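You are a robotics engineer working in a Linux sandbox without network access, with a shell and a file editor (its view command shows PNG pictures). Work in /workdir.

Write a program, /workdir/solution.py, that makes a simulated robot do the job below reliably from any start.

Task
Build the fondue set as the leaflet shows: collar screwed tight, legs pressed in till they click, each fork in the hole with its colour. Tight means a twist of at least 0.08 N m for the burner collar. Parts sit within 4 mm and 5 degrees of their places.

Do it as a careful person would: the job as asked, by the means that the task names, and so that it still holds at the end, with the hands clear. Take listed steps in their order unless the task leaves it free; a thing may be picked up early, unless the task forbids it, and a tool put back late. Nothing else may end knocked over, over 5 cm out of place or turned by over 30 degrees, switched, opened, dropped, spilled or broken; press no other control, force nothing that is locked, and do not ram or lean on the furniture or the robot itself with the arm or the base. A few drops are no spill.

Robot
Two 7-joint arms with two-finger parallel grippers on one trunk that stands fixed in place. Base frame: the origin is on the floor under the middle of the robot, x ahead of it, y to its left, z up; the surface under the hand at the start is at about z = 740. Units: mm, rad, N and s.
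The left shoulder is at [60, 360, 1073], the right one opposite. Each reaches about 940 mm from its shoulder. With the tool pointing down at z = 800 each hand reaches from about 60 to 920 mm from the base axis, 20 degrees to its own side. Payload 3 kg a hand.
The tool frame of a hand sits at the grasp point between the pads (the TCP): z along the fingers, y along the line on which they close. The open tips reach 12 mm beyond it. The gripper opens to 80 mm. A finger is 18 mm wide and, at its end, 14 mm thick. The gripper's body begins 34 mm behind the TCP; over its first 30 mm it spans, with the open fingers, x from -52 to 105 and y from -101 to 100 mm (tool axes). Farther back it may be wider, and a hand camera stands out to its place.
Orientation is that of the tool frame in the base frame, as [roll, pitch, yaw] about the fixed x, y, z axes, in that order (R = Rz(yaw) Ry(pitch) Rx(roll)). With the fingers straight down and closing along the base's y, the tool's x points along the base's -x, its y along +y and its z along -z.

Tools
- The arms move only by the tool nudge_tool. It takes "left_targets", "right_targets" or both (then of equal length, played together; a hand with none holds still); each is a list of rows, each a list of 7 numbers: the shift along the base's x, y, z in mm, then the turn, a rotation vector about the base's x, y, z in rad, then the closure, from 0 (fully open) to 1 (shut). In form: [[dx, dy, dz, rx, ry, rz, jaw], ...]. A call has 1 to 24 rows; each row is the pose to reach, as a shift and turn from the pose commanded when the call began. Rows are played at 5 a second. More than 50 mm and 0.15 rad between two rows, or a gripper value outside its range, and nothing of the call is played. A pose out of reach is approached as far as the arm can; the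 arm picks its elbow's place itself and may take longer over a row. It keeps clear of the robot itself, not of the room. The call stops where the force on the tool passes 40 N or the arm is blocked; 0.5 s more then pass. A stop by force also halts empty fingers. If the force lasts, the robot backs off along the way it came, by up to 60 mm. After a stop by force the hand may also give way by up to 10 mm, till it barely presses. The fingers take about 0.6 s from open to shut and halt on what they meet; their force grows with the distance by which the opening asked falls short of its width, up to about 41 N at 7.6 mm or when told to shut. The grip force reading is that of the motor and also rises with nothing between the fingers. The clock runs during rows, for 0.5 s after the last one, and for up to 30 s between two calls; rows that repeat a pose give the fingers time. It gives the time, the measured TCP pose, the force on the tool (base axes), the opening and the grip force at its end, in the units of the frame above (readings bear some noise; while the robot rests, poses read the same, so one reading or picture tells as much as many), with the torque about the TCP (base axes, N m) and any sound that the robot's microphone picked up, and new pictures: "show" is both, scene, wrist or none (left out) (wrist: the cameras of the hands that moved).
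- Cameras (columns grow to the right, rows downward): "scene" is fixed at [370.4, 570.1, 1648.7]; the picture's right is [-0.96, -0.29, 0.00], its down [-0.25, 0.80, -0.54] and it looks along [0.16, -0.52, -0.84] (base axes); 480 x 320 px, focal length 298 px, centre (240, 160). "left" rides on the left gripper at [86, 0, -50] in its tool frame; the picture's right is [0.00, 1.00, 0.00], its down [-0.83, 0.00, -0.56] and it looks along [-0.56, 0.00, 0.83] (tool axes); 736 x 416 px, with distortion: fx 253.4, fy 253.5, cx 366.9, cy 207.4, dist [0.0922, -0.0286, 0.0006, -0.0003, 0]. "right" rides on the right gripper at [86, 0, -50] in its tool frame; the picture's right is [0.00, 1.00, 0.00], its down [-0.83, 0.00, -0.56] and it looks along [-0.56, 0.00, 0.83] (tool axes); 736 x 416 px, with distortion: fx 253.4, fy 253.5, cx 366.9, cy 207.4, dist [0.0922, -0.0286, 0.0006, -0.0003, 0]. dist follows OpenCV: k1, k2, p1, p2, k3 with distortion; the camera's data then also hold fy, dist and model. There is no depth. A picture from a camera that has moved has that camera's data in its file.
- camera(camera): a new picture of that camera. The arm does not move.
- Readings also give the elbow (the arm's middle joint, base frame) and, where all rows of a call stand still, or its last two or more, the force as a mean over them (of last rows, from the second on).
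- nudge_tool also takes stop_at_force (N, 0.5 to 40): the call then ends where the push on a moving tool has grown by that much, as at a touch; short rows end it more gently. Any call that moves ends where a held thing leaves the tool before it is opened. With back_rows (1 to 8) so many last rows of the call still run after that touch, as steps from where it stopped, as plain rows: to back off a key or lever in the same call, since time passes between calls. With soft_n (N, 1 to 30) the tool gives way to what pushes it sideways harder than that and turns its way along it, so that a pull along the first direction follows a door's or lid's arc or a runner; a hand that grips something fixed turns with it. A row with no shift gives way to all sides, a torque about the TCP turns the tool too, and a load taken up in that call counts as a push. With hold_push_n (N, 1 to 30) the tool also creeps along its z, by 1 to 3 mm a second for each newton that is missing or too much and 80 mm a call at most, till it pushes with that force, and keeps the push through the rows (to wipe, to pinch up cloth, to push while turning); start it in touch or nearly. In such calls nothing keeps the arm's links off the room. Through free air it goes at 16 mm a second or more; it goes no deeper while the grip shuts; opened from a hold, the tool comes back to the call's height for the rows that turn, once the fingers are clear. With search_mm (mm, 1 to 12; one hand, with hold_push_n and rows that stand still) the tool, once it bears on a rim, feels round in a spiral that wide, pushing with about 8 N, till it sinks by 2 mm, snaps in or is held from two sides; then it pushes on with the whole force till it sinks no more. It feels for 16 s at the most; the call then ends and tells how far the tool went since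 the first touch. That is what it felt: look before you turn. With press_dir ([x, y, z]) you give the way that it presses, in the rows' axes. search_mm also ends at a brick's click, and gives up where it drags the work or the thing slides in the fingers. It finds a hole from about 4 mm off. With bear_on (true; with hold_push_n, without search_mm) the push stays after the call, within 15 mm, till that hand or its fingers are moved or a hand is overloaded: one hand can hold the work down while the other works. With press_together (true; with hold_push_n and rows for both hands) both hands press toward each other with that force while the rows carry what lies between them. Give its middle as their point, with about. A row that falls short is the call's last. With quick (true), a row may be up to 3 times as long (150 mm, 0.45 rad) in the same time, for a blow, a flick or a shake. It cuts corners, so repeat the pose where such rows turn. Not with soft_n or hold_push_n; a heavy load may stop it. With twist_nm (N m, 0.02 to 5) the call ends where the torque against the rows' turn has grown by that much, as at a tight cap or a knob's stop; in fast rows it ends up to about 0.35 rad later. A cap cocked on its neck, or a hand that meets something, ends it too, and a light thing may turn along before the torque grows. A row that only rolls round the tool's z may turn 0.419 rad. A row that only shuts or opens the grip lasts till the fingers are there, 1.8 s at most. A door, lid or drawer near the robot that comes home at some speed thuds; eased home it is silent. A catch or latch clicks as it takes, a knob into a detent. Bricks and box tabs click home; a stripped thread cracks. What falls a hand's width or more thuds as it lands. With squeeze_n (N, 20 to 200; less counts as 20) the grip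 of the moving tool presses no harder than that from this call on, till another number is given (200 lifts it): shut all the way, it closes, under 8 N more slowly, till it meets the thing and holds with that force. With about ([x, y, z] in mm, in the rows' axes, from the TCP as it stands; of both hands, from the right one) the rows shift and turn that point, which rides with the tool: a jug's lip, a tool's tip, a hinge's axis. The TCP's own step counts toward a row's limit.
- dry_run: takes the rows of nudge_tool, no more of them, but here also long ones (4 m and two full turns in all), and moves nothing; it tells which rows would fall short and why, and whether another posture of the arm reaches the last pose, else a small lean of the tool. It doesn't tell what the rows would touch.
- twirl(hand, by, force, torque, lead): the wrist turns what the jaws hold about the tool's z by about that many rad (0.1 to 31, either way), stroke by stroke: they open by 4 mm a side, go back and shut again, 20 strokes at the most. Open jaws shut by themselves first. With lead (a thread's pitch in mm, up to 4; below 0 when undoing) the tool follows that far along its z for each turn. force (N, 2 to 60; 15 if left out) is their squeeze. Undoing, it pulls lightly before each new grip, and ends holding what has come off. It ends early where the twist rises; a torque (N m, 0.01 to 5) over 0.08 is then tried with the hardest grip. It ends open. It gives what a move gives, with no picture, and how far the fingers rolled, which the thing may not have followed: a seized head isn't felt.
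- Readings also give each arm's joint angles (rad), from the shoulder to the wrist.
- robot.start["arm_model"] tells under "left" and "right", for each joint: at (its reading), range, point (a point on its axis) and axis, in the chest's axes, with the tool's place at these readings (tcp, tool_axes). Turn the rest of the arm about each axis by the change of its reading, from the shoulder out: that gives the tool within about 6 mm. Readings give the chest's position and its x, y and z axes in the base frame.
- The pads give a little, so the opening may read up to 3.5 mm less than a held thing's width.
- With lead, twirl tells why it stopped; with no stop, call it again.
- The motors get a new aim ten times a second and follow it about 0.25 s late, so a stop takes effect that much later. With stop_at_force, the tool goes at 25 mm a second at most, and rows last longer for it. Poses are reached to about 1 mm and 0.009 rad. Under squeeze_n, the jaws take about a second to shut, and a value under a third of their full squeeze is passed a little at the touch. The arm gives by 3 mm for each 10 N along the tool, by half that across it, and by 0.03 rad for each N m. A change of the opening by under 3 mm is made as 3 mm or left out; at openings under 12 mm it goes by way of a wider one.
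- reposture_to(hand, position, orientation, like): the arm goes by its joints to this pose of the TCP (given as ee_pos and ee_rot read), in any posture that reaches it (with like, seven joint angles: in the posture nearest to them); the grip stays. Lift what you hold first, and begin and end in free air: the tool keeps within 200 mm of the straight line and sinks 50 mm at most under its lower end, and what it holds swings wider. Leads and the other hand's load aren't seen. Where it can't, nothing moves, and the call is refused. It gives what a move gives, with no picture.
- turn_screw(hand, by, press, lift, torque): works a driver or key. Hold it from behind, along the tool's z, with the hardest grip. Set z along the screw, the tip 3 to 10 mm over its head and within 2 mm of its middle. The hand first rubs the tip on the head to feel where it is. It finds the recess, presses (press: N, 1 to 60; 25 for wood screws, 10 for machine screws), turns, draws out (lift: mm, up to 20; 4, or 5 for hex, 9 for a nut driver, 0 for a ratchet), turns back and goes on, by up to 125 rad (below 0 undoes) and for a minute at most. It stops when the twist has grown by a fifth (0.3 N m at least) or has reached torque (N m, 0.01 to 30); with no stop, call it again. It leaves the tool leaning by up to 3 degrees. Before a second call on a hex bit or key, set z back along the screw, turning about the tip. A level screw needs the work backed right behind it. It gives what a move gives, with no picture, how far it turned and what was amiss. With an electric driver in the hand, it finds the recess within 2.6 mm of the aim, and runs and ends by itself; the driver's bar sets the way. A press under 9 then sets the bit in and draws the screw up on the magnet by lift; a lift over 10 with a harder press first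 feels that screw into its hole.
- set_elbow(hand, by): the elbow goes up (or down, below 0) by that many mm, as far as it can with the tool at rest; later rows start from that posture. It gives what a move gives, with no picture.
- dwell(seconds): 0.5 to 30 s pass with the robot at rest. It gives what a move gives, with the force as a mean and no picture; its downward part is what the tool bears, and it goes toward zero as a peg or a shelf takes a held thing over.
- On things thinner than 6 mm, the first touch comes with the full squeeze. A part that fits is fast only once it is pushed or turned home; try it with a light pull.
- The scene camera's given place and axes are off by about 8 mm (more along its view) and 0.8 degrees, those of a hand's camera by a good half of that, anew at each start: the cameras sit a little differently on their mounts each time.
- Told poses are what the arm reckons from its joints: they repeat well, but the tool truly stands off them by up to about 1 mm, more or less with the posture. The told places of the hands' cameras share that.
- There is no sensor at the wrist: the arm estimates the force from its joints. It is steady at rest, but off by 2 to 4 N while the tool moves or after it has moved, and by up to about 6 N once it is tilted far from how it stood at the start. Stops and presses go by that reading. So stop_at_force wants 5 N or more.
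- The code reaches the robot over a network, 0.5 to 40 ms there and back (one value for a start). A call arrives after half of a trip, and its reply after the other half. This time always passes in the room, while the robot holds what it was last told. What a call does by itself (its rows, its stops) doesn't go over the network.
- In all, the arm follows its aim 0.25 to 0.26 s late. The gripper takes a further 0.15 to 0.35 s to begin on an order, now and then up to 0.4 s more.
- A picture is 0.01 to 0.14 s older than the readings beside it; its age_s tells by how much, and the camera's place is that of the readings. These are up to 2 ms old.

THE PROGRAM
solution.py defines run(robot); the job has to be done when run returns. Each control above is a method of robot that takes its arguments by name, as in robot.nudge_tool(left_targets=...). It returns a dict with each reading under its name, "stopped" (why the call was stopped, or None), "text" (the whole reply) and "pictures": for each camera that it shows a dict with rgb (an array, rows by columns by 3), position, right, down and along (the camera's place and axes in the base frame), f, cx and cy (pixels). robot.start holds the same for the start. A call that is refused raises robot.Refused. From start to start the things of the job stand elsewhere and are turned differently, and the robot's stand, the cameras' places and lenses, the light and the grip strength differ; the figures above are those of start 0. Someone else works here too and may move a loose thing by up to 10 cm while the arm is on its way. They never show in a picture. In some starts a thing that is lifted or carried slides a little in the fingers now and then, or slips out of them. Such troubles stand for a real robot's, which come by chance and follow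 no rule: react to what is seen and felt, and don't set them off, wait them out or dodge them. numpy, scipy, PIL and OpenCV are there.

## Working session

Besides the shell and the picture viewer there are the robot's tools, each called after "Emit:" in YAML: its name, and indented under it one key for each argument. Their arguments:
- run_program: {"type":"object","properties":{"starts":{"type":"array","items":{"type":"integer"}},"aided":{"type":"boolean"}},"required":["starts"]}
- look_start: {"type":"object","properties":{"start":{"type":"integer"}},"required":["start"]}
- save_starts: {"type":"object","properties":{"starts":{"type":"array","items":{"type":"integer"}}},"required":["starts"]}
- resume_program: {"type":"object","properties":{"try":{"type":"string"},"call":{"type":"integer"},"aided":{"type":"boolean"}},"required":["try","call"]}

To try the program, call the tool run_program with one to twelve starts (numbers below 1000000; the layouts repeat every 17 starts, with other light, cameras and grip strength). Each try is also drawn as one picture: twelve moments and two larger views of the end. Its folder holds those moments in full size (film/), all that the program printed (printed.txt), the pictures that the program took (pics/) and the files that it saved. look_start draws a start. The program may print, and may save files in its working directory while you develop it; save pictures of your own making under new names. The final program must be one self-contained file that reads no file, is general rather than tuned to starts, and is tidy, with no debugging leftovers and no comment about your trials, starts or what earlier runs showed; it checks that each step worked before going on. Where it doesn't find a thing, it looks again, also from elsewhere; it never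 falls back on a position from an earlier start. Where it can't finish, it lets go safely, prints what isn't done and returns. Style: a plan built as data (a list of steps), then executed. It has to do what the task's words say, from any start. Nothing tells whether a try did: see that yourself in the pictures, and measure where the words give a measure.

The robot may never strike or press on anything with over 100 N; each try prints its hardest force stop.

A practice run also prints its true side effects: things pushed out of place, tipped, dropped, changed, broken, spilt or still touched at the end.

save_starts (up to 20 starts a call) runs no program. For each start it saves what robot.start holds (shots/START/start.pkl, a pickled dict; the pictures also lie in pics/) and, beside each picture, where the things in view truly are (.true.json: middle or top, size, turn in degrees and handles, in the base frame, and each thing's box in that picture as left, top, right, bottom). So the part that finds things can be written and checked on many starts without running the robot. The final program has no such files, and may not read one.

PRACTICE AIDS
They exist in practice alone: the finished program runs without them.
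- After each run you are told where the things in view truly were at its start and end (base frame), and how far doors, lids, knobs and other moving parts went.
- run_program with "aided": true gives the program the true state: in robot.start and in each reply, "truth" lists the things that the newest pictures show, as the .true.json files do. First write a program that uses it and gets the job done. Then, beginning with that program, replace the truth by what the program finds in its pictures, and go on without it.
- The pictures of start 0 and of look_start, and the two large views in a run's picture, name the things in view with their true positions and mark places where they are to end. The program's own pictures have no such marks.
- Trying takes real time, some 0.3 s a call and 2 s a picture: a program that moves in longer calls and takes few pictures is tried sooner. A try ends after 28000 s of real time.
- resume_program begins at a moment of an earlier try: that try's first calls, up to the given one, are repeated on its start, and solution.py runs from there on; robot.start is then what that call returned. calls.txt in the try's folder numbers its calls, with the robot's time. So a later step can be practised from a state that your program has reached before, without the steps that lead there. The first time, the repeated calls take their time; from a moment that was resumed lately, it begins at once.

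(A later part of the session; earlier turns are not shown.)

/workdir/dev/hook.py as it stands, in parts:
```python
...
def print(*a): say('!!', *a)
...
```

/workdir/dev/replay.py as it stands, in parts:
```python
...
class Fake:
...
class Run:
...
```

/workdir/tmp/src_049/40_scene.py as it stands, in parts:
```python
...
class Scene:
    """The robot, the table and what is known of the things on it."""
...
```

Emit:
run_program:
  starts: [212,213,214,215,216,217,218,219,220,221,222,223]

```text
start 212: the program ran to its end; ended at 1571 s after 870 calls; force stops 0; side effects: none; picture: runs/049_start212/film.png
truly, at the start (base frame, mm): fondue board middle [663.0, -150.0, 761.0], turned -90.0 degrees; burner bowl middle [497.0, -416.0, 753.0], turned -95.0 degrees; fuel cup middle [605.0, -376.0, 756.0], turned -128.0 degrees; snuffer middle [486.0, -107.0, 753.0], turned -163.0 degrees; pot ring middle [526.0, -627.0, 748.0], turned 63.0 degrees; cheese pot middle [805.0, -536.0, 778.0], turned -29.0 degrees; fork rail middle [852.0, 158.0, 762.0], turned -37.0 degrees; red dipping fork middle [537.0, 208.0, 760.0], turned -86.0 degrees; yellow dipping fork middle [529.0, 309.0, 760.0], turned -86.0 degrees; green dipping fork middle [541.0, 140.0, 760.0], turned -86.0 degrees; blue dipping fork middle [532.0, 275.0, 760.0], turned -86.0 degrees; white dipping fork middle [539.0, 174.0, 760.0], turned -86.0 degrees; purple dipping fork middle [534.0, 242.0, 760.0], turned -86.0 degrees; pickle bowl middle [863.0, -60.0, 761.0], turned -2.0 degrees; pickle bowl middle [829.0, -149.0, 761.0], turned -85.0 degrees; pickle bowl middle [834.0, -295.0, 761.0], turned -149.0 degrees
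truly, at the end (base frame, mm): fondue board middle [663.0, -150.0, 761.0], turned -90.0 degrees; burner bowl middle [633.0, -151.0, 767.0], turned -91.0 degrees; snuffer middle [663.0, -150.0, 807.0], turned -178.0 degrees; pot ring middle [663.0, -150.0, 860.0], turned 89.0 degrees; cheese pot middle [700.0, -164.0, 898.0], turned 69.0 degrees; fork rail middle [663.0, -5.0, 788.0], turned -90.0 degrees; red dipping fork middle [594.0, -2.0, 874.0], turned 109.0 degrees; yellow dipping fork middle [620.0, -1.0, 873.0], turned 109.0 degrees; green dipping fork middle [646.0, -2.0, 874.0], turned 110.0 degrees; blue dipping fork middle [671.0, -1.0, 873.0], turned 113.0 degrees; white dipping fork middle [697.0, -1.0, 873.0], turned 113.0 degrees; purple dipping fork middle [724.0, -1.0, 873.0], turned 112.0 degrees; pickle bowl middle [596.0, -286.0, 775.0], turned -47.0 degrees; pickle bowl middle [664.0, -285.0, 775.0], turned -83.0 degrees; pickle bowl middle [730.0, -285.0, 775.0], turned -88.0 degrees; burner collar middle [662.0, -151.0, 787.0], turned 120.0 degrees

start 213: the program ran to its end; ended at 1666 s after 888 calls; force stops 0; side effects: none; picture: runs/049_start213/film.png
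truly, at the start (base frame, mm): fondue board middle [544.0, 10.0, 761.0], turned -90.0 degrees; burner bowl middle [407.0, -261.0, 753.0], turned -85.0 degrees; fuel cup middle [371.0, -86.0, 756.0], turned 135.0 degrees; snuffer middle [339.0, 105.0, 753.0], turned 112.0 degrees; pot ring middle [436.0, -418.0, 748.0], turned -10.0 degrees; cheese pot middle [613.0, -317.0, 778.0], turned -2.0 degrees; fork rail middle [665.0, 364.0, 762.0], turned 10.0 degrees; red dipping fork middle [472.0, 335.0, 760.0], turned -84.0 degrees; yellow dipping fork middle [460.0, 436.0, 760.0], turned -84.0 degrees; green dipping fork middle [480.0, 267.0, 760.0], turned -84.0 degrees; blue dipping fork middle [464.0, 402.0, 760.0], turned -84.0 degrees; white dipping fork middle [476.0, 301.0, 760.0], turned -84.0 degrees; purple dipping fork middle [468.0, 369.0, 760.0], turned -84.0 degrees; pickle bowl middle [740.0, -8.0, 761.0], turned 6.0 degrees; pickle bowl middle [740.0, -103.0, 761.0], turned 3.0 degrees; pickle bowl middle [759.0, 185.0, 761.0], turned 43.0 degrees
truly, at the end (base frame, mm): fondue board middle [544.0, 10.0, 761.0], turned -90.0 degrees; burner bowl middle [515.0, 10.0, 767.0], turned -92.0 degrees; snuffer middle [545.0, 10.0, 807.0], turned 127.0 degrees; pot ring middle [544.0, 10.0, 860.0], turned 0.0 degrees; cheese pot middle [581.0, -5.0, 898.0], turned 70.0 degrees; fork rail middle [544.0, 155.0, 788.0], turned -90.0 degrees; red dipping fork middle [476.0, 159.0, 874.0], turned 109.0 degrees; yellow dipping fork middle [502.0, 158.0, 874.0], turned 109.0 degrees; green dipping fork middle [527.0, 159.0, 873.0], turned 110.0 degrees; blue dipping fork middle [553.0, 159.0, 873.0], turned 113.0 degrees; white dipping fork middle [579.0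, 159.0, 873.0], turned 113.0 degrees; purple dipping fork middle [603.0, 160.0, 873.0], turned 112.0 degrees; pickle bowl middle [544.0, -125.0, 775.0], turned -22.0 degrees; pickle bowl middle [610.0, -125.0, 775.0], turned 78.0 degrees; pickle bowl middle [478.0, -126.0, 775.0], turned 133.0 degrees; burner collar middle [544.0, 9.0, 787.0], turned -3.0 degrees

start 214: the program ran to its end; ended at 1750 s after 862 calls; force stops 0; side effects: none; picture: runs/049_start214/film.png
truly, at the start (base frame, mm): fondue board middle [557.0, 45.0, 761.0], turned -88.0 degrees; burner bowl middle [476.0, -220.0, 753.0], turned -101.0 degrees; fuel cup middle [398.0, -139.0, 756.0], turned 89.0 degrees; snuffer middle [373.0, 39.0, 753.0], turned -90.0 degrees; pot ring middle [426.0, -382.0, 748.0], turned -7.0 degrees; cheese pot middle [652.0, -411.0, 778.0], turned 87.0 degrees; fork rail middle [775.0, 393.0, 762.0], turned -168.0 degrees; red dipping fork middle [551.0, 378.0, 760.0], turned -95.0 degrees; yellow dipping fork middle [558.0, 480.0, 760.0], turned -95.0 degrees; green dipping fork middle [546.0, 310.0, 760.0], turned -95.0 degrees; blue dipping fork middle [556.0, 446.0, 760.0], turned -95.0 degrees; white dipping fork middle [548.0, 344.0, 760.0], turned -95.0 degrees; purple dipping fork middle [553.0, 412.0, 760.0], turned -95.0 degrees; pickle bowl middle [741.0, 179.0, 761.0], turned 165.0 degrees; pickle bowl middle [594.0, -241.0, 761.0], turned 85.0 degrees; pickle bowl middle [749.0, -90.0, 761.0], turned -106.0 degrees
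truly, at the end (base frame, mm): fondue board middle [557.0, 45.0, 761.0], turned -88.0 degrees; burner bowl middle [527.0, 42.0, 767.0], turned -87.0 degrees; snuffer middle [556.0, 44.0, 807.0], turned -43.0 degrees; pot ring middle [558.0, 45.0, 860.0], turned 92.0 degrees; cheese pot middle [596.0, 33.0, 898.0], turned 73.0 degrees; fork rail middle [551.0, 190.0, 788.0], turned -88.0 degrees; red dipping fork middle [551.0, 379.0, 760.0], turned -95.0 degrees; yellow dipping fork middle [558.0, 481.0, 760.0], turned -95.0 degrees; green dipping fork middle [516.0, 266.0, 794.0], turned 57.0 degrees; blue dipping fork middle [563.0, 194.0, 874.0], turned 116.0 degrees; white dipping fork middle [586.0, 196.0, 873.0], turned 115.0 degrees; purple dipping fork middle [613.0, 196.0, 874.0], turned 115.0 degrees; pickle bowl middle [497.0, -93.0, 775.0], turned -103.0 degrees; pickle bowl middle [563.0, -91.0, 775.0], turned 131.0 degrees; pickle bowl middle [628.0, -87.0, 775.0], turned -74.0 degrees; burner collar middle [556.0, 44.0, 787.0], turned -177.0 degrees

start 215: the program ran to its end; ended at 1757 s after 1000 calls; force stops 0; side effects: none; picture: runs/049_start215/film.png
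truly, at the start (base frame, mm): fondue board middle [660.0, -94.0, 761.0], turned -90.0 degrees; burner bowl middle [511.0, -352.0, 753.0], turned 50.0 degrees; fuel cup middle [501.0, -247.0, 756.0], turned 131.0 degrees; snuffer middle [482.0, -69.0, 753.0], turned 40.0 degrees; pot ring middle [510.0, -512.0, 748.0], turned -96.0 degrees; cheese pot middle [728.0, -382.0, 778.0], turned 91.0 degrees; fork rail middle [824.0, 198.0, 762.0], turned 95.0 degrees; red dipping fork middle [578.0, 252.0, 760.0], turned -83.0 degrees; yellow dipping fork middle [565.0, 354.0, 760.0], turned -83.0 degrees; green dipping fork middle [587.0, 185.0, 760.0], turned -83.0 degrees; blue dipping fork middle [569.0, 320.0, 760.0], turned -83.0 degrees; white dipping fork middle [582.0, 219.0, 760.0], turned -83.0 degrees; purple dipping fork middle [574.0, 286.0, 760.0], turned -83.0 degrees; pickle bowl middle [825.0, 52.0, 761.0], turned -114.0 degrees; pickle bowl middle [842.0, -82.0, 761.0], turned -133.0 degrees; pickle bowl middle [822.0, -185.0, 761.0], turned -69.0 degrees
truly, at the end (base frame, mm): fondue board middle [659.0, -94.0, 761.0], turned -91.0 degrees; burner bowl middle [630.0, -94.0, 767.0], turned -91.0 degrees; snuffer middle [660.0, -94.0, 807.0], turned 68.0 degrees; pot ring middle [659.0, -93.0, 860.0], turned -91.0 degrees; cheese pot middle [696.0, -106.0, 898.0], turned 69.0 degrees; fork rail middle [660.0, 52.0, 788.0], turned -91.0 degrees; red dipping fork middle [591.0, 56.0, 873.0], turned 112.0 degrees; yellow dipping fork middle [615.0, 55.0, 873.0], turned 107.0 degrees; green dipping fork middle [644.0, 55.0, 873.0], turned 109.0 degrees; blue dipping fork middle [665.0, 57.0, 873.0], turned 111.0 degrees; white dipping fork middle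 [694.0, 56.0, 873.0], turned 108.0 degrees; purple dipping fork middle [720.0, 56.0, 873.0], turned 112.0 degrees; pickle bowl middle [593.0, -228.0, 775.0], turned -25.0 degrees; pickle bowl middle [724.0, -229.0, 775.0], turned -133.0 degrees; pickle bowl middle [657.0, -229.0, 775.0], turned -112.0 degrees; burner collar middle [660.0, -94.0, 787.0], turned -60.0 degrees

start 216: the program ran to its end; ended at 1628 s after 908 calls; force stops 0; side effects: none; picture: runs/049_start216/film.png
truly, at the start (base frame, mm): fondue board middle [622.0, -16.0, 761.0], turned -91.0 degrees; burner bowl middle [496.0, -311.0, 753.0], turned -112.0 degrees; fuel cup middle [420.0, -176.0, 756.0], turned 62.0 degrees; snuffer middle [419.0, -3.0, 753.0], turned 81.0 degrees; pot ring middle [507.0, -483.0, 748.0], turned -90.0 degrees; cheese pot middle [723.0, -485.0, 778.0], turned -145.0 degrees; fork rail middle [826.0, 330.0, 762.0], turned -90.0 degrees; red dipping fork middle [530.0, 322.0, 760.0], turned -107.0 degrees; yellow dipping fork middle [560.0, 419.0, 760.0], turned -107.0 degrees; green dipping fork middle [510.0, 257.0, 760.0], turned -107.0 degrees; blue dipping fork middle [550.0, 387.0, 760.0], turned -107.0 degrees; white dipping fork middle [520.0, 289.0, 760.0], turned -107.0 degrees; purple dipping fork middle [540.0, 354.0, 760.0], turned -107.0 degrees; pickle bowl middle [811.0, 2.0, 761.0], turned 12.0 degrees; pickle bowl middle [723.0, 231.0, 761.0], turned 126.0 degrees; pickle bowl middle [785.0, -246.0, 761.0], turned 92.0 degrees
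truly, at the end (base frame, mm): fondue board middle [622.0, -16.0, 761.0], turned -91.0 degrees; burner bowl middle [592.0, -16.0, 767.0], turned -91.0 degrees; snuffer middle [621.0, -17.0, 807.0], turned 125.0 degrees; pot ring middle [621.0, -16.0, 860.0], turned -1.0 degrees; cheese pot middle [659.0, -31.0, 898.0], turned 68.0 degrees; fork rail middle [625.0, 130.0, 788.0], turned -91.0 degrees; red dipping fork middle [557.0, 135.0, 873.0], turned 108.0 degrees; yellow dipping fork middle [582.0, 134.0, 873.0], turned 106.0 degrees; green dipping fork middle [608.0, 133.0, 873.0], turned 108.0 degrees; blue dipping fork middle [635.0, 133.0, 873.0], turned 112.0 degrees; white dipping fork middle [659.0, 133.0, 873.0], turned 113.0 degrees; purple dipping fork middle [685.0, 133.0, 873.0], turned 111.0 degrees; pickle bowl middle [620.0, -150.0, 775.0], turned 10.0 degrees; pickle bowl middle [553.0, -150.0, 775.0], turned -146.0 degrees; pickle bowl middle [685.0, -152.0, 775.0], turned 120.0 degrees; burner collar middle [621.0, -17.0, 787.0], turned -32.0 degrees

start 217: the program ran to its end; ended at 1852 s after 994 calls; force stops 0; side effects: none; picture: runs/049_start217/film.png
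truly, at the start (base frame, mm): fondue board middle [671.0, -86.0, 761.0], turned -87.0 degrees; burner bowl middle [554.0, -329.0, 753.0], turned 86.0 degrees; fuel cup middle [496.0, -458.0, 756.0], turned -108.0 degrees; snuffer middle [458.0, -283.0, 753.0], turned 27.0 degrees; pot ring middle [658.0, -540.0, 748.0], turned -166.0 degrees; cheese pot middle [890.0, -494.0, 778.0], turned 9.0 degrees; fork rail middle [875.0, 285.0, 762.0], turned 131.0 degrees; red dipping fork middle [538.0, 267.0, 760.0], turned -85.0 degrees; yellow dipping fork middle [528.0, 369.0, 760.0], turned -85.0 degrees; green dipping fork middle [545.0, 200.0, 760.0], turned -85.0 degrees; blue dipping fork middle [532.0, 335.0, 760.0], turned -85.0 degrees; white dipping fork middle [541.0, 233.0, 760.0], turned -85.0 degrees; purple dipping fork middle [535.0, 301.0, 760.0], turned -85.0 degrees; pickle bowl middle [880.0, 56.0, 761.0], turned 176.0 degrees; pickle bowl middle [852.0, -49.0, 761.0], turned -17.0 degrees; pickle bowl middle [856.0, -164.0, 761.0], turned 43.0 degrees
truly, at the end (base frame, mm): fondue board middle [670.0, -86.0, 761.0], turned -87.0 degrees; burner bowl middle [641.0, -88.0, 767.0], turned -88.0 degrees; snuffer middle [671.0, -87.0, 807.0], turned 30.0 degrees; pot ring middle [671.0, -85.0, 860.0], turned -87.0 degrees; cheese pot middle [709.0, -97.0, 898.0], turned 73.0 degrees; fork rail middle [663.0, 59.0, 788.0], turned -87.0 degrees; red dipping fork middle [595.0, 60.0, 873.0], turned 111.0 degrees; yellow dipping fork middle [621.0, 60.0, 874.0], turned 111.0 degrees; green dipping fork middle [646.0, 62.0, 873.0], turned 114.0 degrees; blue dipping fork middle [672.0, 63.0, 873.0], turned 116.0 degrees; white dipping fork middle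 [696.0, 66.0, 873.0], turned 115.0 degrees; purple dipping fork middle [724.0, 67.0, 873.0], turned 116.0 degrees; pickle bowl middle [611.0, -224.0, 775.0], turned 116.0 degrees; pickle bowl middle [677.0, -220.0, 775.0], turned -44.0 degrees; pickle bowl middle [743.0, -217.0, 775.0], turned -41.0 degrees; burner collar middle [670.0, -87.0, 787.0], turned 123.0 degrees

start 218: the program ran to its end; ended at 1798 s after 979 calls; force stops 0; side effects: none; picture: runs/049_start218/film.png
truly, at the start (base frame, mm): fondue board middle [632.0, -62.0, 761.0], turned -92.0 degrees; burner bowl middle [439.0, -342.0, 753.0], turned 34.0 degrees; fuel cup middle [447.0, -226.0, 756.0], turned 147.0 degrees; snuffer middle [450.0, -45.0, 753.0], turned 64.0 degrees; pot ring middle [471.0, -517.0, 748.0], turned 164.0 degrees; cheese pot middle [667.0, -441.0, 778.0], turned -172.0 degrees; fork rail middle [533.0, 486.0, 762.0], turned 103.0 degrees; red dipping fork middle [553.0, 287.0, 760.0], turned -107.0 degrees; yellow dipping fork middle [581.0, 385.0, 760.0], turned -107.0 degrees; green dipping fork middle [534.0, 221.0, 760.0], turned -107.0 degrees; blue dipping fork middle [572.0, 352.0, 760.0], turned -107.0 degrees; white dipping fork middle [543.0, 254.0, 760.0], turned -107.0 degrees; purple dipping fork middle [562.0, 319.0, 760.0], turned -107.0 degrees; pickle bowl middle [797.0, 81.0, 761.0], turned 16.0 degrees; pickle bowl middle [780.0, 230.0, 761.0], turned 127.0 degrees; pickle bowl middle [810.0, -58.0, 761.0], turned -155.0 degrees
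truly, at the end (base frame, mm): fondue board middle [632.0, -62.0, 761.0], turned -92.0 degrees; burner bowl middle [602.0, -61.0, 767.0], turned -92.0 degrees; snuffer middle [632.0, -62.0, 807.0], turned 46.0 degrees; pot ring middle [632.0, -61.0, 860.0], turned -92.0 degrees; cheese pot middle [669.0, -76.0, 898.0], turned 67.0 degrees; fork rail middle [637.0, 84.0, 788.0], turned -92.0 degrees; red dipping fork middle [569.0, 90.0, 873.0], turned 53.0 degrees; yellow dipping fork middle [596.0, 89.0, 873.0], turned 105.0 degrees; green dipping fork middle [621.0, 88.0, 873.0], turned 107.0 degrees; blue dipping fork middle [646.0, 86.0, 873.0], turned -70.0 degrees; white dipping fork middle [672.0, 86.0, 873.0], turned 110.0 degrees; purple dipping fork middle [698.0, 86.0, 873.0], turned 110.0 degrees; pickle bowl middle [693.0, -199.0, 775.0], turned -2.0 degrees; pickle bowl middle [561.0, -195.0, 775.0], turned -146.0 degrees; pickle bowl middle [627.0, -197.0, 775.0], turned -172.0 degrees; burner collar middle [631.0, -62.0, 787.0], turned 117.0 degrees

start 219: the program ran to its end; ended at 1584 s after 867 calls; force stops 0; side effects: none; picture: runs/049_start219/film.png
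truly, at the start (base frame, mm): fondue board middle [661.0, -134.0, 761.0], turned -89.0 degrees; burner bowl middle [606.0, -390.0, 753.0], turned -65.0 degrees; fuel cup middle [455.0, -383.0, 756.0], turned -31.0 degrees; snuffer middle [502.0, -138.0, 753.0], turned -112.0 degrees; pot ring middle [625.0, -583.0, 748.0], turned 89.0 degrees; cheese pot middle [853.0, -504.0, 778.0], turned -73.0 degrees; fork rail middle [816.0, 255.0, 762.0], turned 115.0 degrees; red dipping fork middle [546.0, 225.0, 760.0], turned -89.0 degrees; yellow dipping fork middle [543.0, 327.0, 760.0], turned -89.0 degrees; green dipping fork middle [548.0, 157.0, 760.0], turned -89.0 degrees; blue dipping fork middle [544.0, 293.0, 760.0], turned -89.0 degrees; white dipping fork middle [547.0, 191.0, 760.0], turned -89.0 degrees; purple dipping fork middle [545.0, 259.0, 760.0], turned -89.0 degrees; pickle bowl middle [844.0, 62.0, 761.0], turned -157.0 degrees; pickle bowl middle [826.0, -109.0, 761.0], turned -88.0 degrees; pickle bowl middle [851.0, -190.0, 761.0], turned 75.0 degrees
truly, at the end (base frame, mm): fondue board middle [661.0, -133.0, 761.0], turned -89.0 degrees; burner bowl middle [631.0, -135.0, 767.0], turned -90.0 degrees; snuffer middle [660.0, -134.0, 807.0], turned -125.0 degrees; pot ring middle [661.0, -133.0, 860.0], turned 91.0 degrees; cheese pot middle [698.0, -145.0, 898.0], turned 71.0 degrees; fork rail middle [657.0, 12.0, 788.0], turned -89.0 degrees; red dipping fork middle [589.0, 14.0, 873.0], turned 107.0 degrees; yellow dipping fork middle [615.0, 15.0, 873.0], turned 106.0 degrees; green dipping fork middle [640.0, 15.0, 873.0], turned 111.0 degrees; blue dipping fork middle [666.0, 16.0, 873.0], turned 113.0 degrees; white dipping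 fork middle [692.0, 17.0, 873.0], turned 114.0 degrees; purple dipping fork middle [717.0, 18.0, 873.0], turned 114.0 degrees; pickle bowl middle [597.0, -270.0, 775.0], turned 114.0 degrees; pickle bowl middle [730.0, -267.0, 775.0], turned -87.0 degrees; pickle bowl middle [663.0, -269.0, 775.0], turned 106.0 degrees; burner collar middle [660.0, -134.0, 787.0], turned 90.0 degrees

start 220: the program ran to its end; ended at 1457 s after 806 calls; force stops 0; side effects: none; picture: runs/049_start220/film.png
truly, at the start (base frame, mm): fondue board middle [641.0, -102.0, 761.0], turned -90.0 degrees; burner bowl middle [517.0, -335.0, 753.0], turned -92.0 degrees; fuel cup middle [660.0, -485.0, 756.0], turned 76.0 degrees; snuffer middle [490.0, -220.0, 753.0], turned 19.0 degrees; pot ring middle [508.0, -474.0, 748.0], turned 86.0 degrees; cheese pot middle [905.0, -448.0, 778.0], turned 61.0 degrees; fork rail middle [831.0, 306.0, 762.0], turned -164.0 degrees; red dipping fork middle [586.0, 254.0, 760.0], turned -97.0 degrees; yellow dipping fork middle [599.0, 355.0, 760.0], turned -97.0 degrees; green dipping fork middle [578.0, 186.0, 760.0], turned -97.0 degrees; blue dipping fork middle [595.0, 321.0, 760.0], turned -97.0 degrees; white dipping fork middle [582.0, 220.0, 760.0], turned -97.0 degrees; purple dipping fork middle [591.0, 287.0, 760.0], turned -97.0 degrees; pickle bowl middle [817.0, -48.0, 761.0], turned -65.0 degrees; pickle bowl middle [832.0, 116.0, 761.0], turned -69.0 degrees; pickle bowl middle [844.0, -262.0, 761.0], turned -51.0 degrees
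truly, at the end (base frame, mm): fondue board middle [641.0, -101.0, 761.0], turned -91.0 degrees; burner bowl middle [611.0, -102.0, 767.0], turned -91.0 degrees; snuffer middle [640.0, -101.0, 807.0], turned 34.0 degrees; pot ring middle [642.0, -101.0, 860.0], turned 179.0 degrees; cheese pot middle [678.0, -116.0, 898.0], turned 68.0 degrees; fork rail middle [643.0, 44.0, 788.0], turned -91.0 degrees; red dipping fork middle [575.0, 49.0, 873.0], turned 109.0 degrees; yellow dipping fork middle [602.0, 48.0, 874.0], turned 108.0 degrees; green dipping fork middle [627.0, 48.0, 873.0], turned 108.0 degrees; blue dipping fork middle [652.0, 48.0, 873.0], turned 112.0 degrees; white dipping fork middle [678.0, 47.0, 873.0], turned 112.0 degrees; purple dipping fork middle [701.0, 49.0, 873.0], turned 111.0 degrees; pickle bowl middle [638.0, -237.0, 775.0], turned -79.0 degrees; pickle bowl middle [572.0, -236.0, 775.0], turned -68.0 degrees; pickle bowl middle [705.0, -238.0, 775.0], turned 39.0 degrees; burner collar middle [640.0, -102.0, 787.0], turned 90.0 degrees

start 221: the program ran to its end; ended at 1665 s after 912 calls; force stops 0; side effects: none; picture: runs/049_start221/film.png
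truly, at the start (base frame, mm): fondue board middle [667.0, -30.0, 761.0], turned -89.0 degrees; burner bowl middle [495.0, -261.0, 753.0], turned -99.0 degrees; fuel cup middle [461.0, -187.0, 756.0], turned -175.0 degrees; snuffer middle [471.0, -9.0, 753.0], turned -75.0 degrees; pot ring middle [518.0, -458.0, 748.0], turned -22.0 degrees; cheese pot middle [766.0, -388.0, 778.0], turned 90.0 degrees; fork rail middle [745.0, 340.0, 762.0], turned -177.0 degrees; red dipping fork middle [531.0, 318.0, 760.0], turned -95.0 degrees; yellow dipping fork middle [540.0, 420.0, 760.0], turned -95.0 degrees; green dipping fork middle [526.0, 250.0, 760.0], turned -95.0 degrees; blue dipping fork middle [537.0, 386.0, 760.0], turned -95.0 degrees; white dipping fork middle [528.0, 284.0, 760.0], turned -95.0 degrees; purple dipping fork middle [534.0, 352.0, 760.0], turned -95.0 degrees; pickle bowl middle [826.0, 214.0, 761.0], turned -136.0 degrees; pickle bowl middle [846.0, 87.0, 761.0], turned 131.0 degrees; pickle bowl middle [839.0, -168.0, 761.0], turned -43.0 degrees
truly, at the end (base frame, mm): fondue board middle [667.0, -30.0, 761.0], turned -89.0 degrees; burner bowl middle [637.0, -32.0, 767.0], turned -89.0 degrees; snuffer middle [667.0, -31.0, 807.0], turned -118.0 degrees; pot ring middle [667.0, -29.0, 860.0], turned 1.0 degrees; cheese pot middle [704.0, -42.0, 898.0], turned 71.0 degrees; fork rail middle [663.0, 115.0, 788.0], turned -89.0 degrees; red dipping fork middle [595.0, 117.0, 873.0], turned 114.0 degrees; yellow dipping fork middle [621.0, 117.0, 873.0], turned 114.0 degrees; green dipping fork middle [647.0, 118.0, 874.0], turned 114.0 degrees; blue dipping fork middle [671.0, 119.0, 873.0], turned 114.0 degrees; white dipping fork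 middle [697.0, 120.0, 873.0], turned 114.0 degrees; purple dipping fork middle [724.0, 120.0, 873.0], turned 114.0 degrees; pickle bowl middle [605.0, -167.0, 775.0], turned -45.0 degrees; pickle bowl middle [670.0, -166.0, 775.0], turned 148.0 degrees; pickle bowl middle [737.0, -164.0, 775.0], turned 64.0 degrees; burner collar middle [666.0, -31.0, 787.0], turned -119.0 degrees

start 222: the program ran to its end; ended at 1640 s after 878 calls; force stops 0; side effects: none; picture: runs/049_start222/film.png
truly, at the start (base frame, mm): fondue board middle [560.0, 9.0, 761.0], turned -90.0 degrees; burner bowl middle [411.0, -242.0, 753.0], turned -80.0 degrees; fuel cup middle [361.0, -126.0, 756.0], turned -82.0 degrees; snuffer middle [373.0, 26.0, 753.0], turned -90.0 degrees; cheese pot middle [668.0, -433.0, 778.0], turned -36.0 degrees; fork rail middle [821.0, 232.0, 762.0], turned 84.0 degrees; red dipping fork middle [577.0, 340.0, 760.0], turned -98.0 degrees; yellow dipping fork middle [590.0, 441.0, 760.0], turned -98.0 degrees; green dipping fork middle [568.0, 273.0, 760.0], turned -98.0 degrees; blue dipping fork middle [586.0, 407.0, 760.0], turned -98.0 degrees; white dipping fork middle [572.0, 306.0, 760.0], turned -98.0 degrees; purple dipping fork middle [581.0, 374.0, 760.0], turned -98.0 degrees; pickle bowl middle [748.0, 79.0, 761.0], turned -125.0 degrees; pickle bowl middle [705.0, -245.0, 761.0], turned -5.0 degrees; pickle bowl middle [738.0, -23.0, 761.0], turned -87.0 degrees; burner collar middle [380.0, -52.0, 752.0], turned 87.0 degrees
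truly, at the end (base frame, mm): fondue board middle [560.0, 10.0, 761.0], turned -90.0 degrees; burner bowl middle [530.0, 9.0, 767.0], turned -90.0 degrees; snuffer middle [559.0, 8.0, 807.0], turned -75.0 degrees; pot ring middle [561.0, 10.0, 860.0], turned -90.0 degrees; cheese pot middle [599.0, -5.0, 898.0], turned 70.0 degrees; fork rail middle [560.0, 155.0, 788.0], turned -90.0 degrees; red dipping fork middle [492.0, 158.0, 874.0], turned 108.0 degrees; yellow dipping fork middle [518.0, 158.0, 873.0], turned 106.0 degrees; green dipping fork middle [544.0, 158.0, 873.0], turned 108.0 degrees; blue dipping fork middle [568.0, 158.0, 873.0], turned 108.0 degrees; white dipping fork middle [596.0, 158.0, 873.0], turned 112.0 degrees; purple dipping fork middle [621.0, 158.0, 873.0], turned 113.0 degrees; pickle bowl middle [495.0, -126.0, 775.0], turned -18.0 degrees; pickle bowl middle [626.0, -126.0, 775.0], turned 28.0 degrees; pickle bowl middle [559.0, -125.0, 775.0], turned -57.0 degrees; burner collar middle [559.0, 9.0, 787.0], turned -90.0 degrees

start 223: the program ran to its end; ended at 1692 s after 907 calls; force stops 0; side effects: none; picture: runs/049_start223/film.png
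truly, at the start (base frame, mm): fondue board middle [661.0, 8.0, 761.0], turned -90.0 degrees; burner bowl middle [548.0, -281.0, 753.0], turned -157.0 degrees; fuel cup middle [499.0, -167.0, 756.0], turned -59.0 degrees; snuffer middle [495.0, 20.0, 753.0], turned -3.0 degrees; pot ring middle [593.0, -466.0, 748.0], turned -11.0 degrees; cheese pot middle [836.0, -392.0, 778.0], turned -13.0 degrees; fork rail middle [929.0, 359.0, 762.0], turned 62.0 degrees; red dipping fork middle [640.0, 364.0, 760.0], turned -106.0 degrees; yellow dipping fork middle [669.0, 462.0, 760.0], turned -106.0 degrees; green dipping fork middle [621.0, 298.0, 760.0], turned -106.0 degrees; blue dipping fork middle [659.0, 429.0, 760.0], turned -106.0 degrees; white dipping fork middle [631.0, 331.0, 760.0], turned -106.0 degrees; purple dipping fork middle [650.0, 396.0, 760.0], turned -106.0 degrees; pickle bowl middle [834.0, 131.0, 761.0], turned -152.0 degrees; pickle bowl middle [833.0, 21.0, 761.0], turned -35.0 degrees; pickle bowl middle [842.0, -182.0, 761.0], turned -7.0 degrees
truly, at the end (base frame, mm): fondue board middle [661.0, 8.0, 761.0], turned -90.0 degrees; burner bowl middle [631.0, 7.0, 767.0], turned -90.0 degrees; snuffer middle [661.0, 8.0, 807.0], turned -18.0 degrees; pot ring middle [662.0, 9.0, 860.0], turned 0.0 degrees; cheese pot middle [699.0, -5.0, 898.0], turned 70.0 degrees; fork rail middle [661.0, 154.0, 788.0], turned -90.0 degrees; red dipping fork middle [594.0, 157.0, 874.0], turned 112.0 degrees; yellow dipping fork middle [619.0, 157.0, 873.0], turned 109.0 degrees; green dipping fork middle [645.0, 157.0, 873.0], turned 110.0 degrees; blue dipping fork middle [671.0, 157.0, 873.0], turned 112.0 degrees; white dipping fork middle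 [697.0, 157.0, 873.0], turned 113.0 degrees; purple dipping fork middle [722.0, 158.0, 873.0], turned 110.0 degrees; pickle bowl middle [596.0, -127.0, 775.0], turned -62.0 degrees; pickle bowl middle [661.0, -127.0, 775.0], turned -50.0 degrees; pickle bowl middle [726.0, -126.0, 775.0], turned 66.0 degrees; burner collar middle [660.0, 7.0, 787.0], turned 94.0 degrees
```

```bash
cd /workdir; for r in runs/049*; do echo $r; grep '!!\|found again\|rescue\|Error\|GRIP\|drag' $r/log.txt | cut -c1-170; done
```

```text
runs/049_start212
[339]   GRIP changed [-0.47  0.06 -0.74] [2.99 0.44 0.02] op 3.5
[363]   GRIP changed [-1.4  -0.39 -1.12] [4.71 0.13 2.54] op 3.5
[384]   GRIP changed [-0.62 -0.9  -3.75] [ 4.88 -0.49  0.63] op 5.4
[866] !! The fondue set is built.
runs/049_start213
[346]   GRIP changed [-0.63 -0.45 -0.77] [ 2.93 -0.14  0.02] op 3.4
[368]   GRIP changed [-0.52 -0.81 -2.85] [ 5.57 -0.04  1.32] op 4.9
[390]   GRIP changed [-0.19 -1.04 -2.56] [5.71 0.78 0.5 ] op 3.5
[441] !! Mishap with the fork rail: the fingers met something.
[454]   found again fork rail [641.6 299.1 762.6] lean 0 board [ 98. 290.  -4.] None
[883] !! The fondue set is built.
runs/049_start214
[344]   GRIP changed [-1.05 -0.29 -0.46] [ 2.68  0.32 -0.55] op 3.4
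[369]   GRIP changed [-0.75  0.78 -2.68] [-4.23  0.25 -1.21] op 5.0
[392]   GRIP changed [-1.33 -0.64 -2.3 ] [ 5.14 -0.25  2.34] op 4.7
[690] !! Mishap with the green fork: the left arm fell short.
[698] !! Mishap with the green fork: the left arm fell short.
[706] !! Mishap with the green fork: the left arm fell short.
[714] !! Mishap with the green fork: the left arm fell short.
[722] !! Mishap with the green fork: the left arm fell short.
[730] !! Mishap with the green fork: the left arm fell short.
[738] !! Mishap with the green fork: the left arm fell short.
[746] !! Mishap with the green fork: the left arm fell short.
[754] !! Mishap with the green fork: the left arm fell short.
[762] !! Mishap with the green fork: the left arm fell short.
[762] !! Mishap with the yellow fork: a hand is not free.
[762] !! Mishap with the yellow fork: a hand is not free.
[762] !! Mishap with the yellow fork: a hand is not free.
[762] !! Mishap with the yellow fork: a hand is not free.
[762] !! Mishap with the yellow fork: a hand is not free.
[762] !! Mishap with the yellow fork: a hand is not free.
[762] !! Mishap with the yellow fork: a hand is not free.
[762] !! Mishap with the yellow fork: a hand is not free.
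[762] !! Mishap with the yellow fork: a hand is not free.
[762] !! Mishap with the yellow fork: a hand is not free.
[762] !! Mishap with the red fork: a hand is not free.
[762] !! Mishap with the red fork: a hand is not free.
[762] !! Mishap with the red fork: a hand is not free.
[762] !! Mishap with the red fork: a hand is not free.
[762] !! Mishap with the red fork: a hand is not free.
[762] !! Mishap with the red fork: a hand is not free.
[762] !! Mishap with the red fork: a hand is not free.
[762] !! Mishap with the red fork: a hand is not free.
[762] !! Mishap with the red fork: a hand is not free.
[762] !! Mishap with the red fork: a hand is not free.
[770] !! Mishap with the green fork: the left arm fell short.
[778] !! Mishap with the green fork: the left arm fell short.
[786] !! Mishap with the green fork: the left arm fell short.
[794] !! Mishap with the green fork: the left arm fell short.
[802] !! Mishap with the green fork: the left arm fell short.
[810] !! Mishap with the green fork: the left arm fell short.
[818] !! Mishap with the green fork: the left arm fell short.
[826] !! Mishap with the green fork: the left arm fell short.
[834] !! Mishap with the green fork: the left arm fell short.
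[842] !! Mishap with the green fork: the left arm fell short.
[842] !! Stopped, because the left arm fell short. Not done: stand each fork in the hole of its colour; look the set over
runs/049_start215
[386]   GRIP changed [-1.4  -0.43 -0.56] [2.63 0.32 0.27] op 3.5
[412]   GRIP changed [ 1.55  0.1  -1.89] [  0.09 -13.39   2.73] op 52.8
[554] !! Mishap with the pickle bowl: it does not go in.
[564]   GRIP changed [-0.95 -0.29 -1.53] [5.02 0.62 1.73] op 4.5
[584]   GRIP changed [-0.32 -0.51 -1.67] [5.09 0.47 0.72] op 4.8
[873]   GRIP changed [-0.1  -0.01  0.06] [ 0.01 -2.4   0.04] op 10.8
[997] !! The fondue set is built.
runs/049_start216
[100] !! Mishap with the fuel cup: it slipped out of the fingers.
[115]   found again fuel cup [ 410.  -178.9  757. ] lean 0 board [-208. -168.   -9.] None
[455]   GRIP changed [-0.96  0.23 -2.47] [5.08 0.74 1.79] op 4.9
[905] !! The fondue set is built.
runs/049_start217
[154]   GRIP changed [-0.35  0.04  0.14] [-0.04  0.26 -3.58] op 57.4
[227] !! Mishap with the pickle bowl: it slipped out of the fingers.
[246]   found again pickle bowl [838.4  63.8 768.1] lean 85 board [176. 140.   2.] None
[246] !! Mishap with the pickle bowl: it has fallen over.
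[246] !! Mishap with the pickle bowl: it has fallen over.
[246] !! Mishap with the pickle bowl: it has fallen over.
[416] !! Mishap with the cheese pot: it slipped out of the fingers.
[431]   found again cheese pot [ 870.4 -454.5  779.2] lean 0 board [ 181. -379.   14.] None
[459]   GRIP changed [-1.64 -0.35 -0.8 ] [2.49 0.65 0.12] op 3.4
[484]   GRIP changed [-1.78 -0.15 -0.9 ] [4.29 0.69 3.29] op 3.4
[533]   GRIP changed [-1.38 -0.28 -1.02] [4.42 0.42 2.6 ] op 5.3
[543]   rescue pickle bowl
[585]   found again pickle bowl [649.9 135.9 761.5] lean 0 board [ -9. 222.  -5.] None
[990] !! The fondue set is built.
runs/049_start218
[195] !! Mishap with the pickle bowl: it is not where it was.
[215]   found again pickle bowl [790.3 153.8 761. ] lean 0 board [149. 222.  -4.] None
[277]   GRIP changed [ 0.38  0.05 25.44] [  0.2  -13.68   1.11] op 13.0
[302]   GRIP changed [0.84 0.11 0.58] [-0.11  2.65  0.03] op 13.0
[307]   GRIP changed [  2.95   0.05 -28.72] [-0.19  2.11  0.23] op 13.0
[315]   GRIP changed [-1.93 -0.15  4.57] [-0.07  5.06 -1.45] op 13.0
[465]   GRIP changed [-0.68  0.1  -0.97] [2.82 0.19 0.63] op 3.4
[490]   GRIP changed [-0.74 -0.49 -1.04] [4.5  0.59 1.42] op 5.2
[511]   GRIP changed [-1.29 -0.5  -1.3 ] [5.01 0.04 2.39] op 3.8
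[720] !! Mishap with the blue fork: it slipped out of the fingers.
[733]   found again blue fork [691.6 364.9 745.7] lean 90 board [ 38. 429. -20.] None
[896] !! Mishap with the red fork: it slipped out of the fingers.
[909]   found again red fork [551.5 285.1 761.5] lean 92 board [-96. 344.  -3.] None
[976] !! The fondue set is built.
runs/049_start219
[423]   GRIP changed [-0.99  1.   -1.89] [-5.08  0.78 -1.89] op 3.4
[445]   GRIP changed [-1.35  0.01 -0.75] [4.37 0.4  2.5 ] op 5.4
[864] !! The fondue set is built.
runs/049_start220
[125]   GRIP changed [0.23 0.03 0.28] [ 0.05  0.04 -5.26] op 55.8
[336]   GRIP changed [2.58 0.36 0.19] [-2.69 -0.43 -1.13] op 3.5
[360]   GRIP changed [-0.76 -0.19 -0.61] [4.52 0.14 1.42] op 4.0
[381]   GRIP changed [-1.17  0.41 -0.9 ] [-4.63  0.29 -2.35] op 3.8
[412]   GRIP changed [-0.35 -0.77 -1.71] [5.13 0.34 0.43] op 4.8
[803] !! The fondue set is built.
runs/049_start221
[120] !! Mishap with the burner collar: it is not where it was.
[132]   found again burner collar [ 506.7 -193.6  753.5] lean 0 board [-164. -160.  -13.] None
[400]   GRIP changed [-1.08 -0.28 -1.38] [ 3.14  0.43 -1.26] op 3.5
[403]   GRIP changed [-0.53 -0.23  1.44] [-0.55  0.13  2.26] op 3.5
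[428]   GRIP changed [-1.46 -0.01 -0.1 ] [3.87 0.44 2.73] op 5.1
[450]   GRIP changed [-0.65 -0.75 -2.43] [4.84 0.76 1.08] op 5.1
[727] !! Mishap with the green fork: it is not where it was.
[748]   found again green fork [524.1 253.9 761. ] lean 90 board [-136.  288.   -4.] None
[778]   GRIP changed [0.41 0.38 1.42] [-0.02  3.84 -0.06] op 10.8
[781]   GRIP changed [-0.14 -0.03 -0.5 ] [ 0.02 -3.83  0.06] op 10.8
[909] !! The fondue set is built.
runs/049_start222
[89] !! Mishap with the burner bowl: it is not where it was.
[102]   found again burner bowl [ 487.4 -247.4  753.4] lean 0 board [ -72. -258.  -12.] None
[421]   GRIP changed [-1.08  0.37 -1.3 ] [-3.47 -0.29 -2.11] op 5.3
[423]   GRIP changed [ 0.84  0.16 -1.47] [-2.08  1.52  1.09] op 5.3
[443]   GRIP changed [-1.84 -0.36 -0.74] [ 4.43 -0.58  3.44] op 5.3
[445]   GRIP changed [ 0.92 -0.13 -1.96] [ 1.88  0.28 -1.42] op 5.3
[719]   GRIP changed [0.56 0.38 1.52] [-0.02  4.09 -0.06] op 10.8
[722]   GRIP changed [-0.19 -0.03 -0.64] [ 0.02 -3.75  0.05] op 10.8
[873] !! The fondue set is built.
runs/049_start223
[118]   GRIP changed [1.55 0.12 1.14] [ 0.17 -8.64 11.42] op 50.0
[118] !! Mishap with the burner bowl: it has swung in the fingers.
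[401]   GRIP changed [-1.65  0.03 -0.27] [ 2.72  0.49 -0.07] op 3.3
[441] !! Mishap with the pickle bowl: it is not where it was.
[459]   found again pickle bowl [ 857.1 -101.8  760.8] lean 0 board [ 197. -109.   -4.] None
[472]   GRIP changed [-0.77  1.14 -1.17] [-4.1  -0.18  1.45] op 5.2
[816] !! Mishap with the red fork: it slipped out of the fingers.
[837]   found again red fork [627.2 367.7 756.8] lean 89 board [-35. 360.  -8.] None
[903] !! The fondue set is built.
```

```bash
cd /workdir; awk -F'[][]' '$2>=668 && $2<=708' runs/049_start214/log.txt | cut -c1-330; tail -12 runs/049_start214/log.txt | cut -c1-300; sed -n '672,700p' runs/049_start214/calls.txt | cut -c1-150
```

```text
[670]     fit green fork x1 0.70 d [ 0.55 -0.71 -0.02] [-0.  -0.   0.2]
[670]     fit green fork x1 0.70 d [ 0.04 -0.01 -0.03] [-0. -0.  0.]
[670]     fit red fork x1 0.67 d [-0.03  0.01 -0.01] [-0.  -0.   0.3]
[672]     fit green fork x1 0.63 d [-0.84 -0.04  0.09] [0. 0. 0.]
[672]     fit green fork x2 0.66 d [ 0.54  0.03 -0.08] [-0. -0. -0.]
[674]     fit green fork x1 0.41 d [-1.57  1.37  0.02] [-0. -0.  1.]
[674]     fit green fork x2 0.53 d [-0.58  0.06  0.04] [0. 0. 0.]
[675]   picked: op 10.8 F [-0.2  1.5  0.3] M [-0.19 -0.05  0.19]
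[677]     fit red fork x1 0.67 d [-0.32 -0.17 -0.03] [-0.  -0.   0.2]
[677]   insert
[690] !! Mishap with the green fork: the left arm fell short.
[690]   insert
[698] !! Mishap with the green fork: the left arm fell short.
[698]   insert
[706] !! Mishap with the green fork: the left arm fell short.
[706]   insert
[810] !! Mishap with the green fork: the left arm fell short.
[810]   insert
[818] !! Mishap with the green fork: the left arm fell short.
[818]   insert
[826] !! Mishap with the green fork: the left arm fell short.
[826]   insert
[834] !! Mishap with the green fork: the left arm fell short.
[834]   insert
[842] !! Mishap with the green fork: the left arm fell short.
[842] !! Stopped, because the left arm fell short. Not done: stand each fork in the hole of its colour; look the set over
[847]    l {'stop_at_force': 6} [535.1 188.7 877.2] F [0.  0.9 3.4] op 10.8 | stopped in row 10 
[862] END rss=324 t=1750 real=2774
672 1196.5 s camera
673 1198.7 s nudge_tool
674 1198.7 s camera
675 1200.5 s nudge_tool
676 1202.2 s nudge_tool
677 1202.2 s camera
678 1205.8 s nudge_tool
679 1209.2 s nudge_tool
680 1211.1 s nudge_tool
681 1213.4 s nudge_tool
682 1215.8 s nudge_tool
683 1216.9 s nudge_tool
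684 1220.1 s nudge_tool
685 1221.3 s reposture_to
686 1223.8 s nudge_tool
687 1225.2 s nudge_tool
688 1229.3 s nudge_tool
689 1230.0 s nudge_tool
690 1233.1 s nudge_tool
691 1237.6 s nudge_tool
692 1239.9 s nudge_tool
693 1244.2 s nudge_tool
694 1245.2 s nudge_tool
695 1249.3 s nudge_tool
696 1250.8 s nudge_tool
697 1254.9 s nudge_tool
698 1256.5 s nudge_tool
699 1263.1 s nudge_tool
700 1264.4 s nudge_tool
```

```bash
cd /workdir/dev; python3 - <<'E'
from replay import *
R = Run('049_start214'); rd = R.log['reads']; a = Scene(Fake()).arms[0]
print(a.low, a.high)
for n in range(672, 700):
    if n in rd: r = rd[n]; print(n, np.array(r['left_ee_pos']), np.array(r['left_ee_rot']), np.array(r['left_joint angles']), r['left_opening'], np.array(r['left_ft_force']))
E
```

```text
[-2.86 -1.73 -2.86  0.1  -2.86 -0.58 -3.65] [2.86 1.73 2.86 3.04 2.86 3.12 2.08]
673 [449.  318.8 764.1] [-3.14  0.28  3.06] [-0.61  0.47  0.46  2.52 -2.14  0.14  1.82] 19.8 [-0.2  1.4  0.1]
675 [449.1 318.8 764.1] [-3.14  0.28  3.06] [-0.6   0.47  0.46  2.52 -2.13  0.14  1.82] 10.8 [-0.2  1.5  0.3]
676 [449.2 318.2 799.1] [-3.14  0.28  3.06] [-0.61  0.33  0.46  2.59 -1.92  0.07  1.62] 10.8 [-0.8  1.2 -0.3]
678 [450.4 320.8 876.4] [-3.14  0.28  3.06] [-1.75  0.38  1.58  2.78 -1.32  0.3   0.96] 10.8 [-0.9  1.2 -0.3]
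679 [ 450.4  320.9 1027.5] [-3.14  0.28  3.06] [-2.12  0.89  2.19  2.75 -0.96  0.93  0.69] 10.8 [-0.8  0.7 -0.1]
680 [ 454.3  315.1 1107.5] [3.09 0.23 2.9 ] [-2.04  0.95  2.33  2.58 -0.8   1.2   0.5 ] 10.8 [-0.3  1.5 -0.1]
681 [ 471.4  287.7 1125.5] [ 2.91 -0.07  2.26] [-1.8   0.8   2.3   2.39 -0.82  1.44 -0.06] 10.8 [ 0.2  0.4 -0.1]
682 [ 488.7  259.9 1144.8] [ 2.81 -0.41  1.66] [-1.68  0.7   2.33  2.34 -1.01  1.52 -0.58] 10.8 [ 1.   0.  -0.1]
683 [ 495.3  252.3 1150.7] [ 2.79 -0.53  1.48] [-1.65  0.7   2.34  2.36 -1.11  1.52 -0.72] 10.8 [-0.5  0.3  0.3]
684 [ 499.6  244.6 1215.6] [ 2.9  -0.67  1.25] [-1.61  0.68  2.4   2.23 -1.12  1.65 -1.  ] 10.8 [ 1.1 -0.7  1.2]
685 [ 499.3  244.7 1215.7] [ 2.9  -0.67  1.24] [-1.32  0.89  2.29  2.21 -1.28  1.89 -0.92] 10.8 [ 0.8 -1.   1. ]
686 [ 512.4  225.5 1216.1] [-3.04 -0.97  0.59] [-1.31  0.86  2.29  2.33 -1.52  1.84 -1.34] 10.8 [-0.4  0.7  1.1]
687 [ 516.2  216.8 1215. ] [-2.92 -1.05  0.34] [-1.34  0.89  2.3   2.41 -1.65  1.77 -1.44] 10.8 [0.1 0.5 0.8]
688 [ 524.1  206.3 1215.3] [-2.35 -0.83 -0.47] [-1.36  0.93  2.29  2.44 -1.71  1.67 -1.96] 10.8 [0.2 0.8 1.3]
689 [ 524.5  204.9 1215.4] [-2.32 -0.83 -0.5 ] [-1.36  0.92  2.29  2.44 -1.72  1.66 -1.97] 10.8 [0.4 0.8 1.2]
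690 [ 531.   193.6 1214.7] [-2.39 -1.09 -0.55] [-1.41  1.01  2.26  2.55 -1.96  1.5  -1.79] 10.8 [-1.   1.2  1.3]
691 [ 532.6  191.  1214.6] [-2.34 -0.62 -0.78] [-1.36  1.    2.27  2.41 -1.67  1.51 -2.35] 10.8 [0.5 0.6 1. ]
692 [ 533.9  190.5 1214.7] [-2.27 -0.78 -0.74] [-1.38  0.96  2.27  2.46 -1.79  1.5  -2.14] 10.8 [-0.2  1.2  1.5]
693 [ 534.5  189.7 1214.9] [-2.27 -0.5  -0.84] [-1.34  0.95  2.26  2.39 -1.65  1.54 -2.46] 10.8 [-0.5  0.3  1.1]
694 [ 534.6  190.  1214.9] [-2.25 -0.52 -0.84] [-1.35  0.94  2.26  2.4  -1.66  1.55 -2.43] 10.8 [-0.5 -0.4  1. ]
695 [ 534.9  189.1 1214.4] [-2.23 -0.38 -0.91] [-1.33  0.92  2.26  2.37 -1.63  1.56 -2.57] 10.8 [0.6 1.4 1.8]
696 [ 534.1  189.3 1215. ] [-2.18 -0.51 -0.87] [-1.36  0.92  2.27  2.41 -1.7   1.55 -2.42] 10.8 [0.3 0.7 2. ]
697 [ 534.   188.6 1214.6] [-2.2  -0.38 -0.93] [-1.35  0.92  2.26  2.39 -1.65  1.56 -2.58] 10.8 [0.9 0.3 1.3]
698 [ 534.9  189.3 1215.2] [-2.15 -0.51 -0.9 ] [-1.36  0.91  2.27  2.42 -1.73  1.54 -2.42] 10.8 [0.7 0.4 1.6]
699 [ 535.2  188.9 1215.5] [-2.19 -0.37 -0.95] [-1.35  0.92  2.26  2.39 -1.66  1.54 -2.6 ] 10.8 [1.4 1.1 2.1]
```

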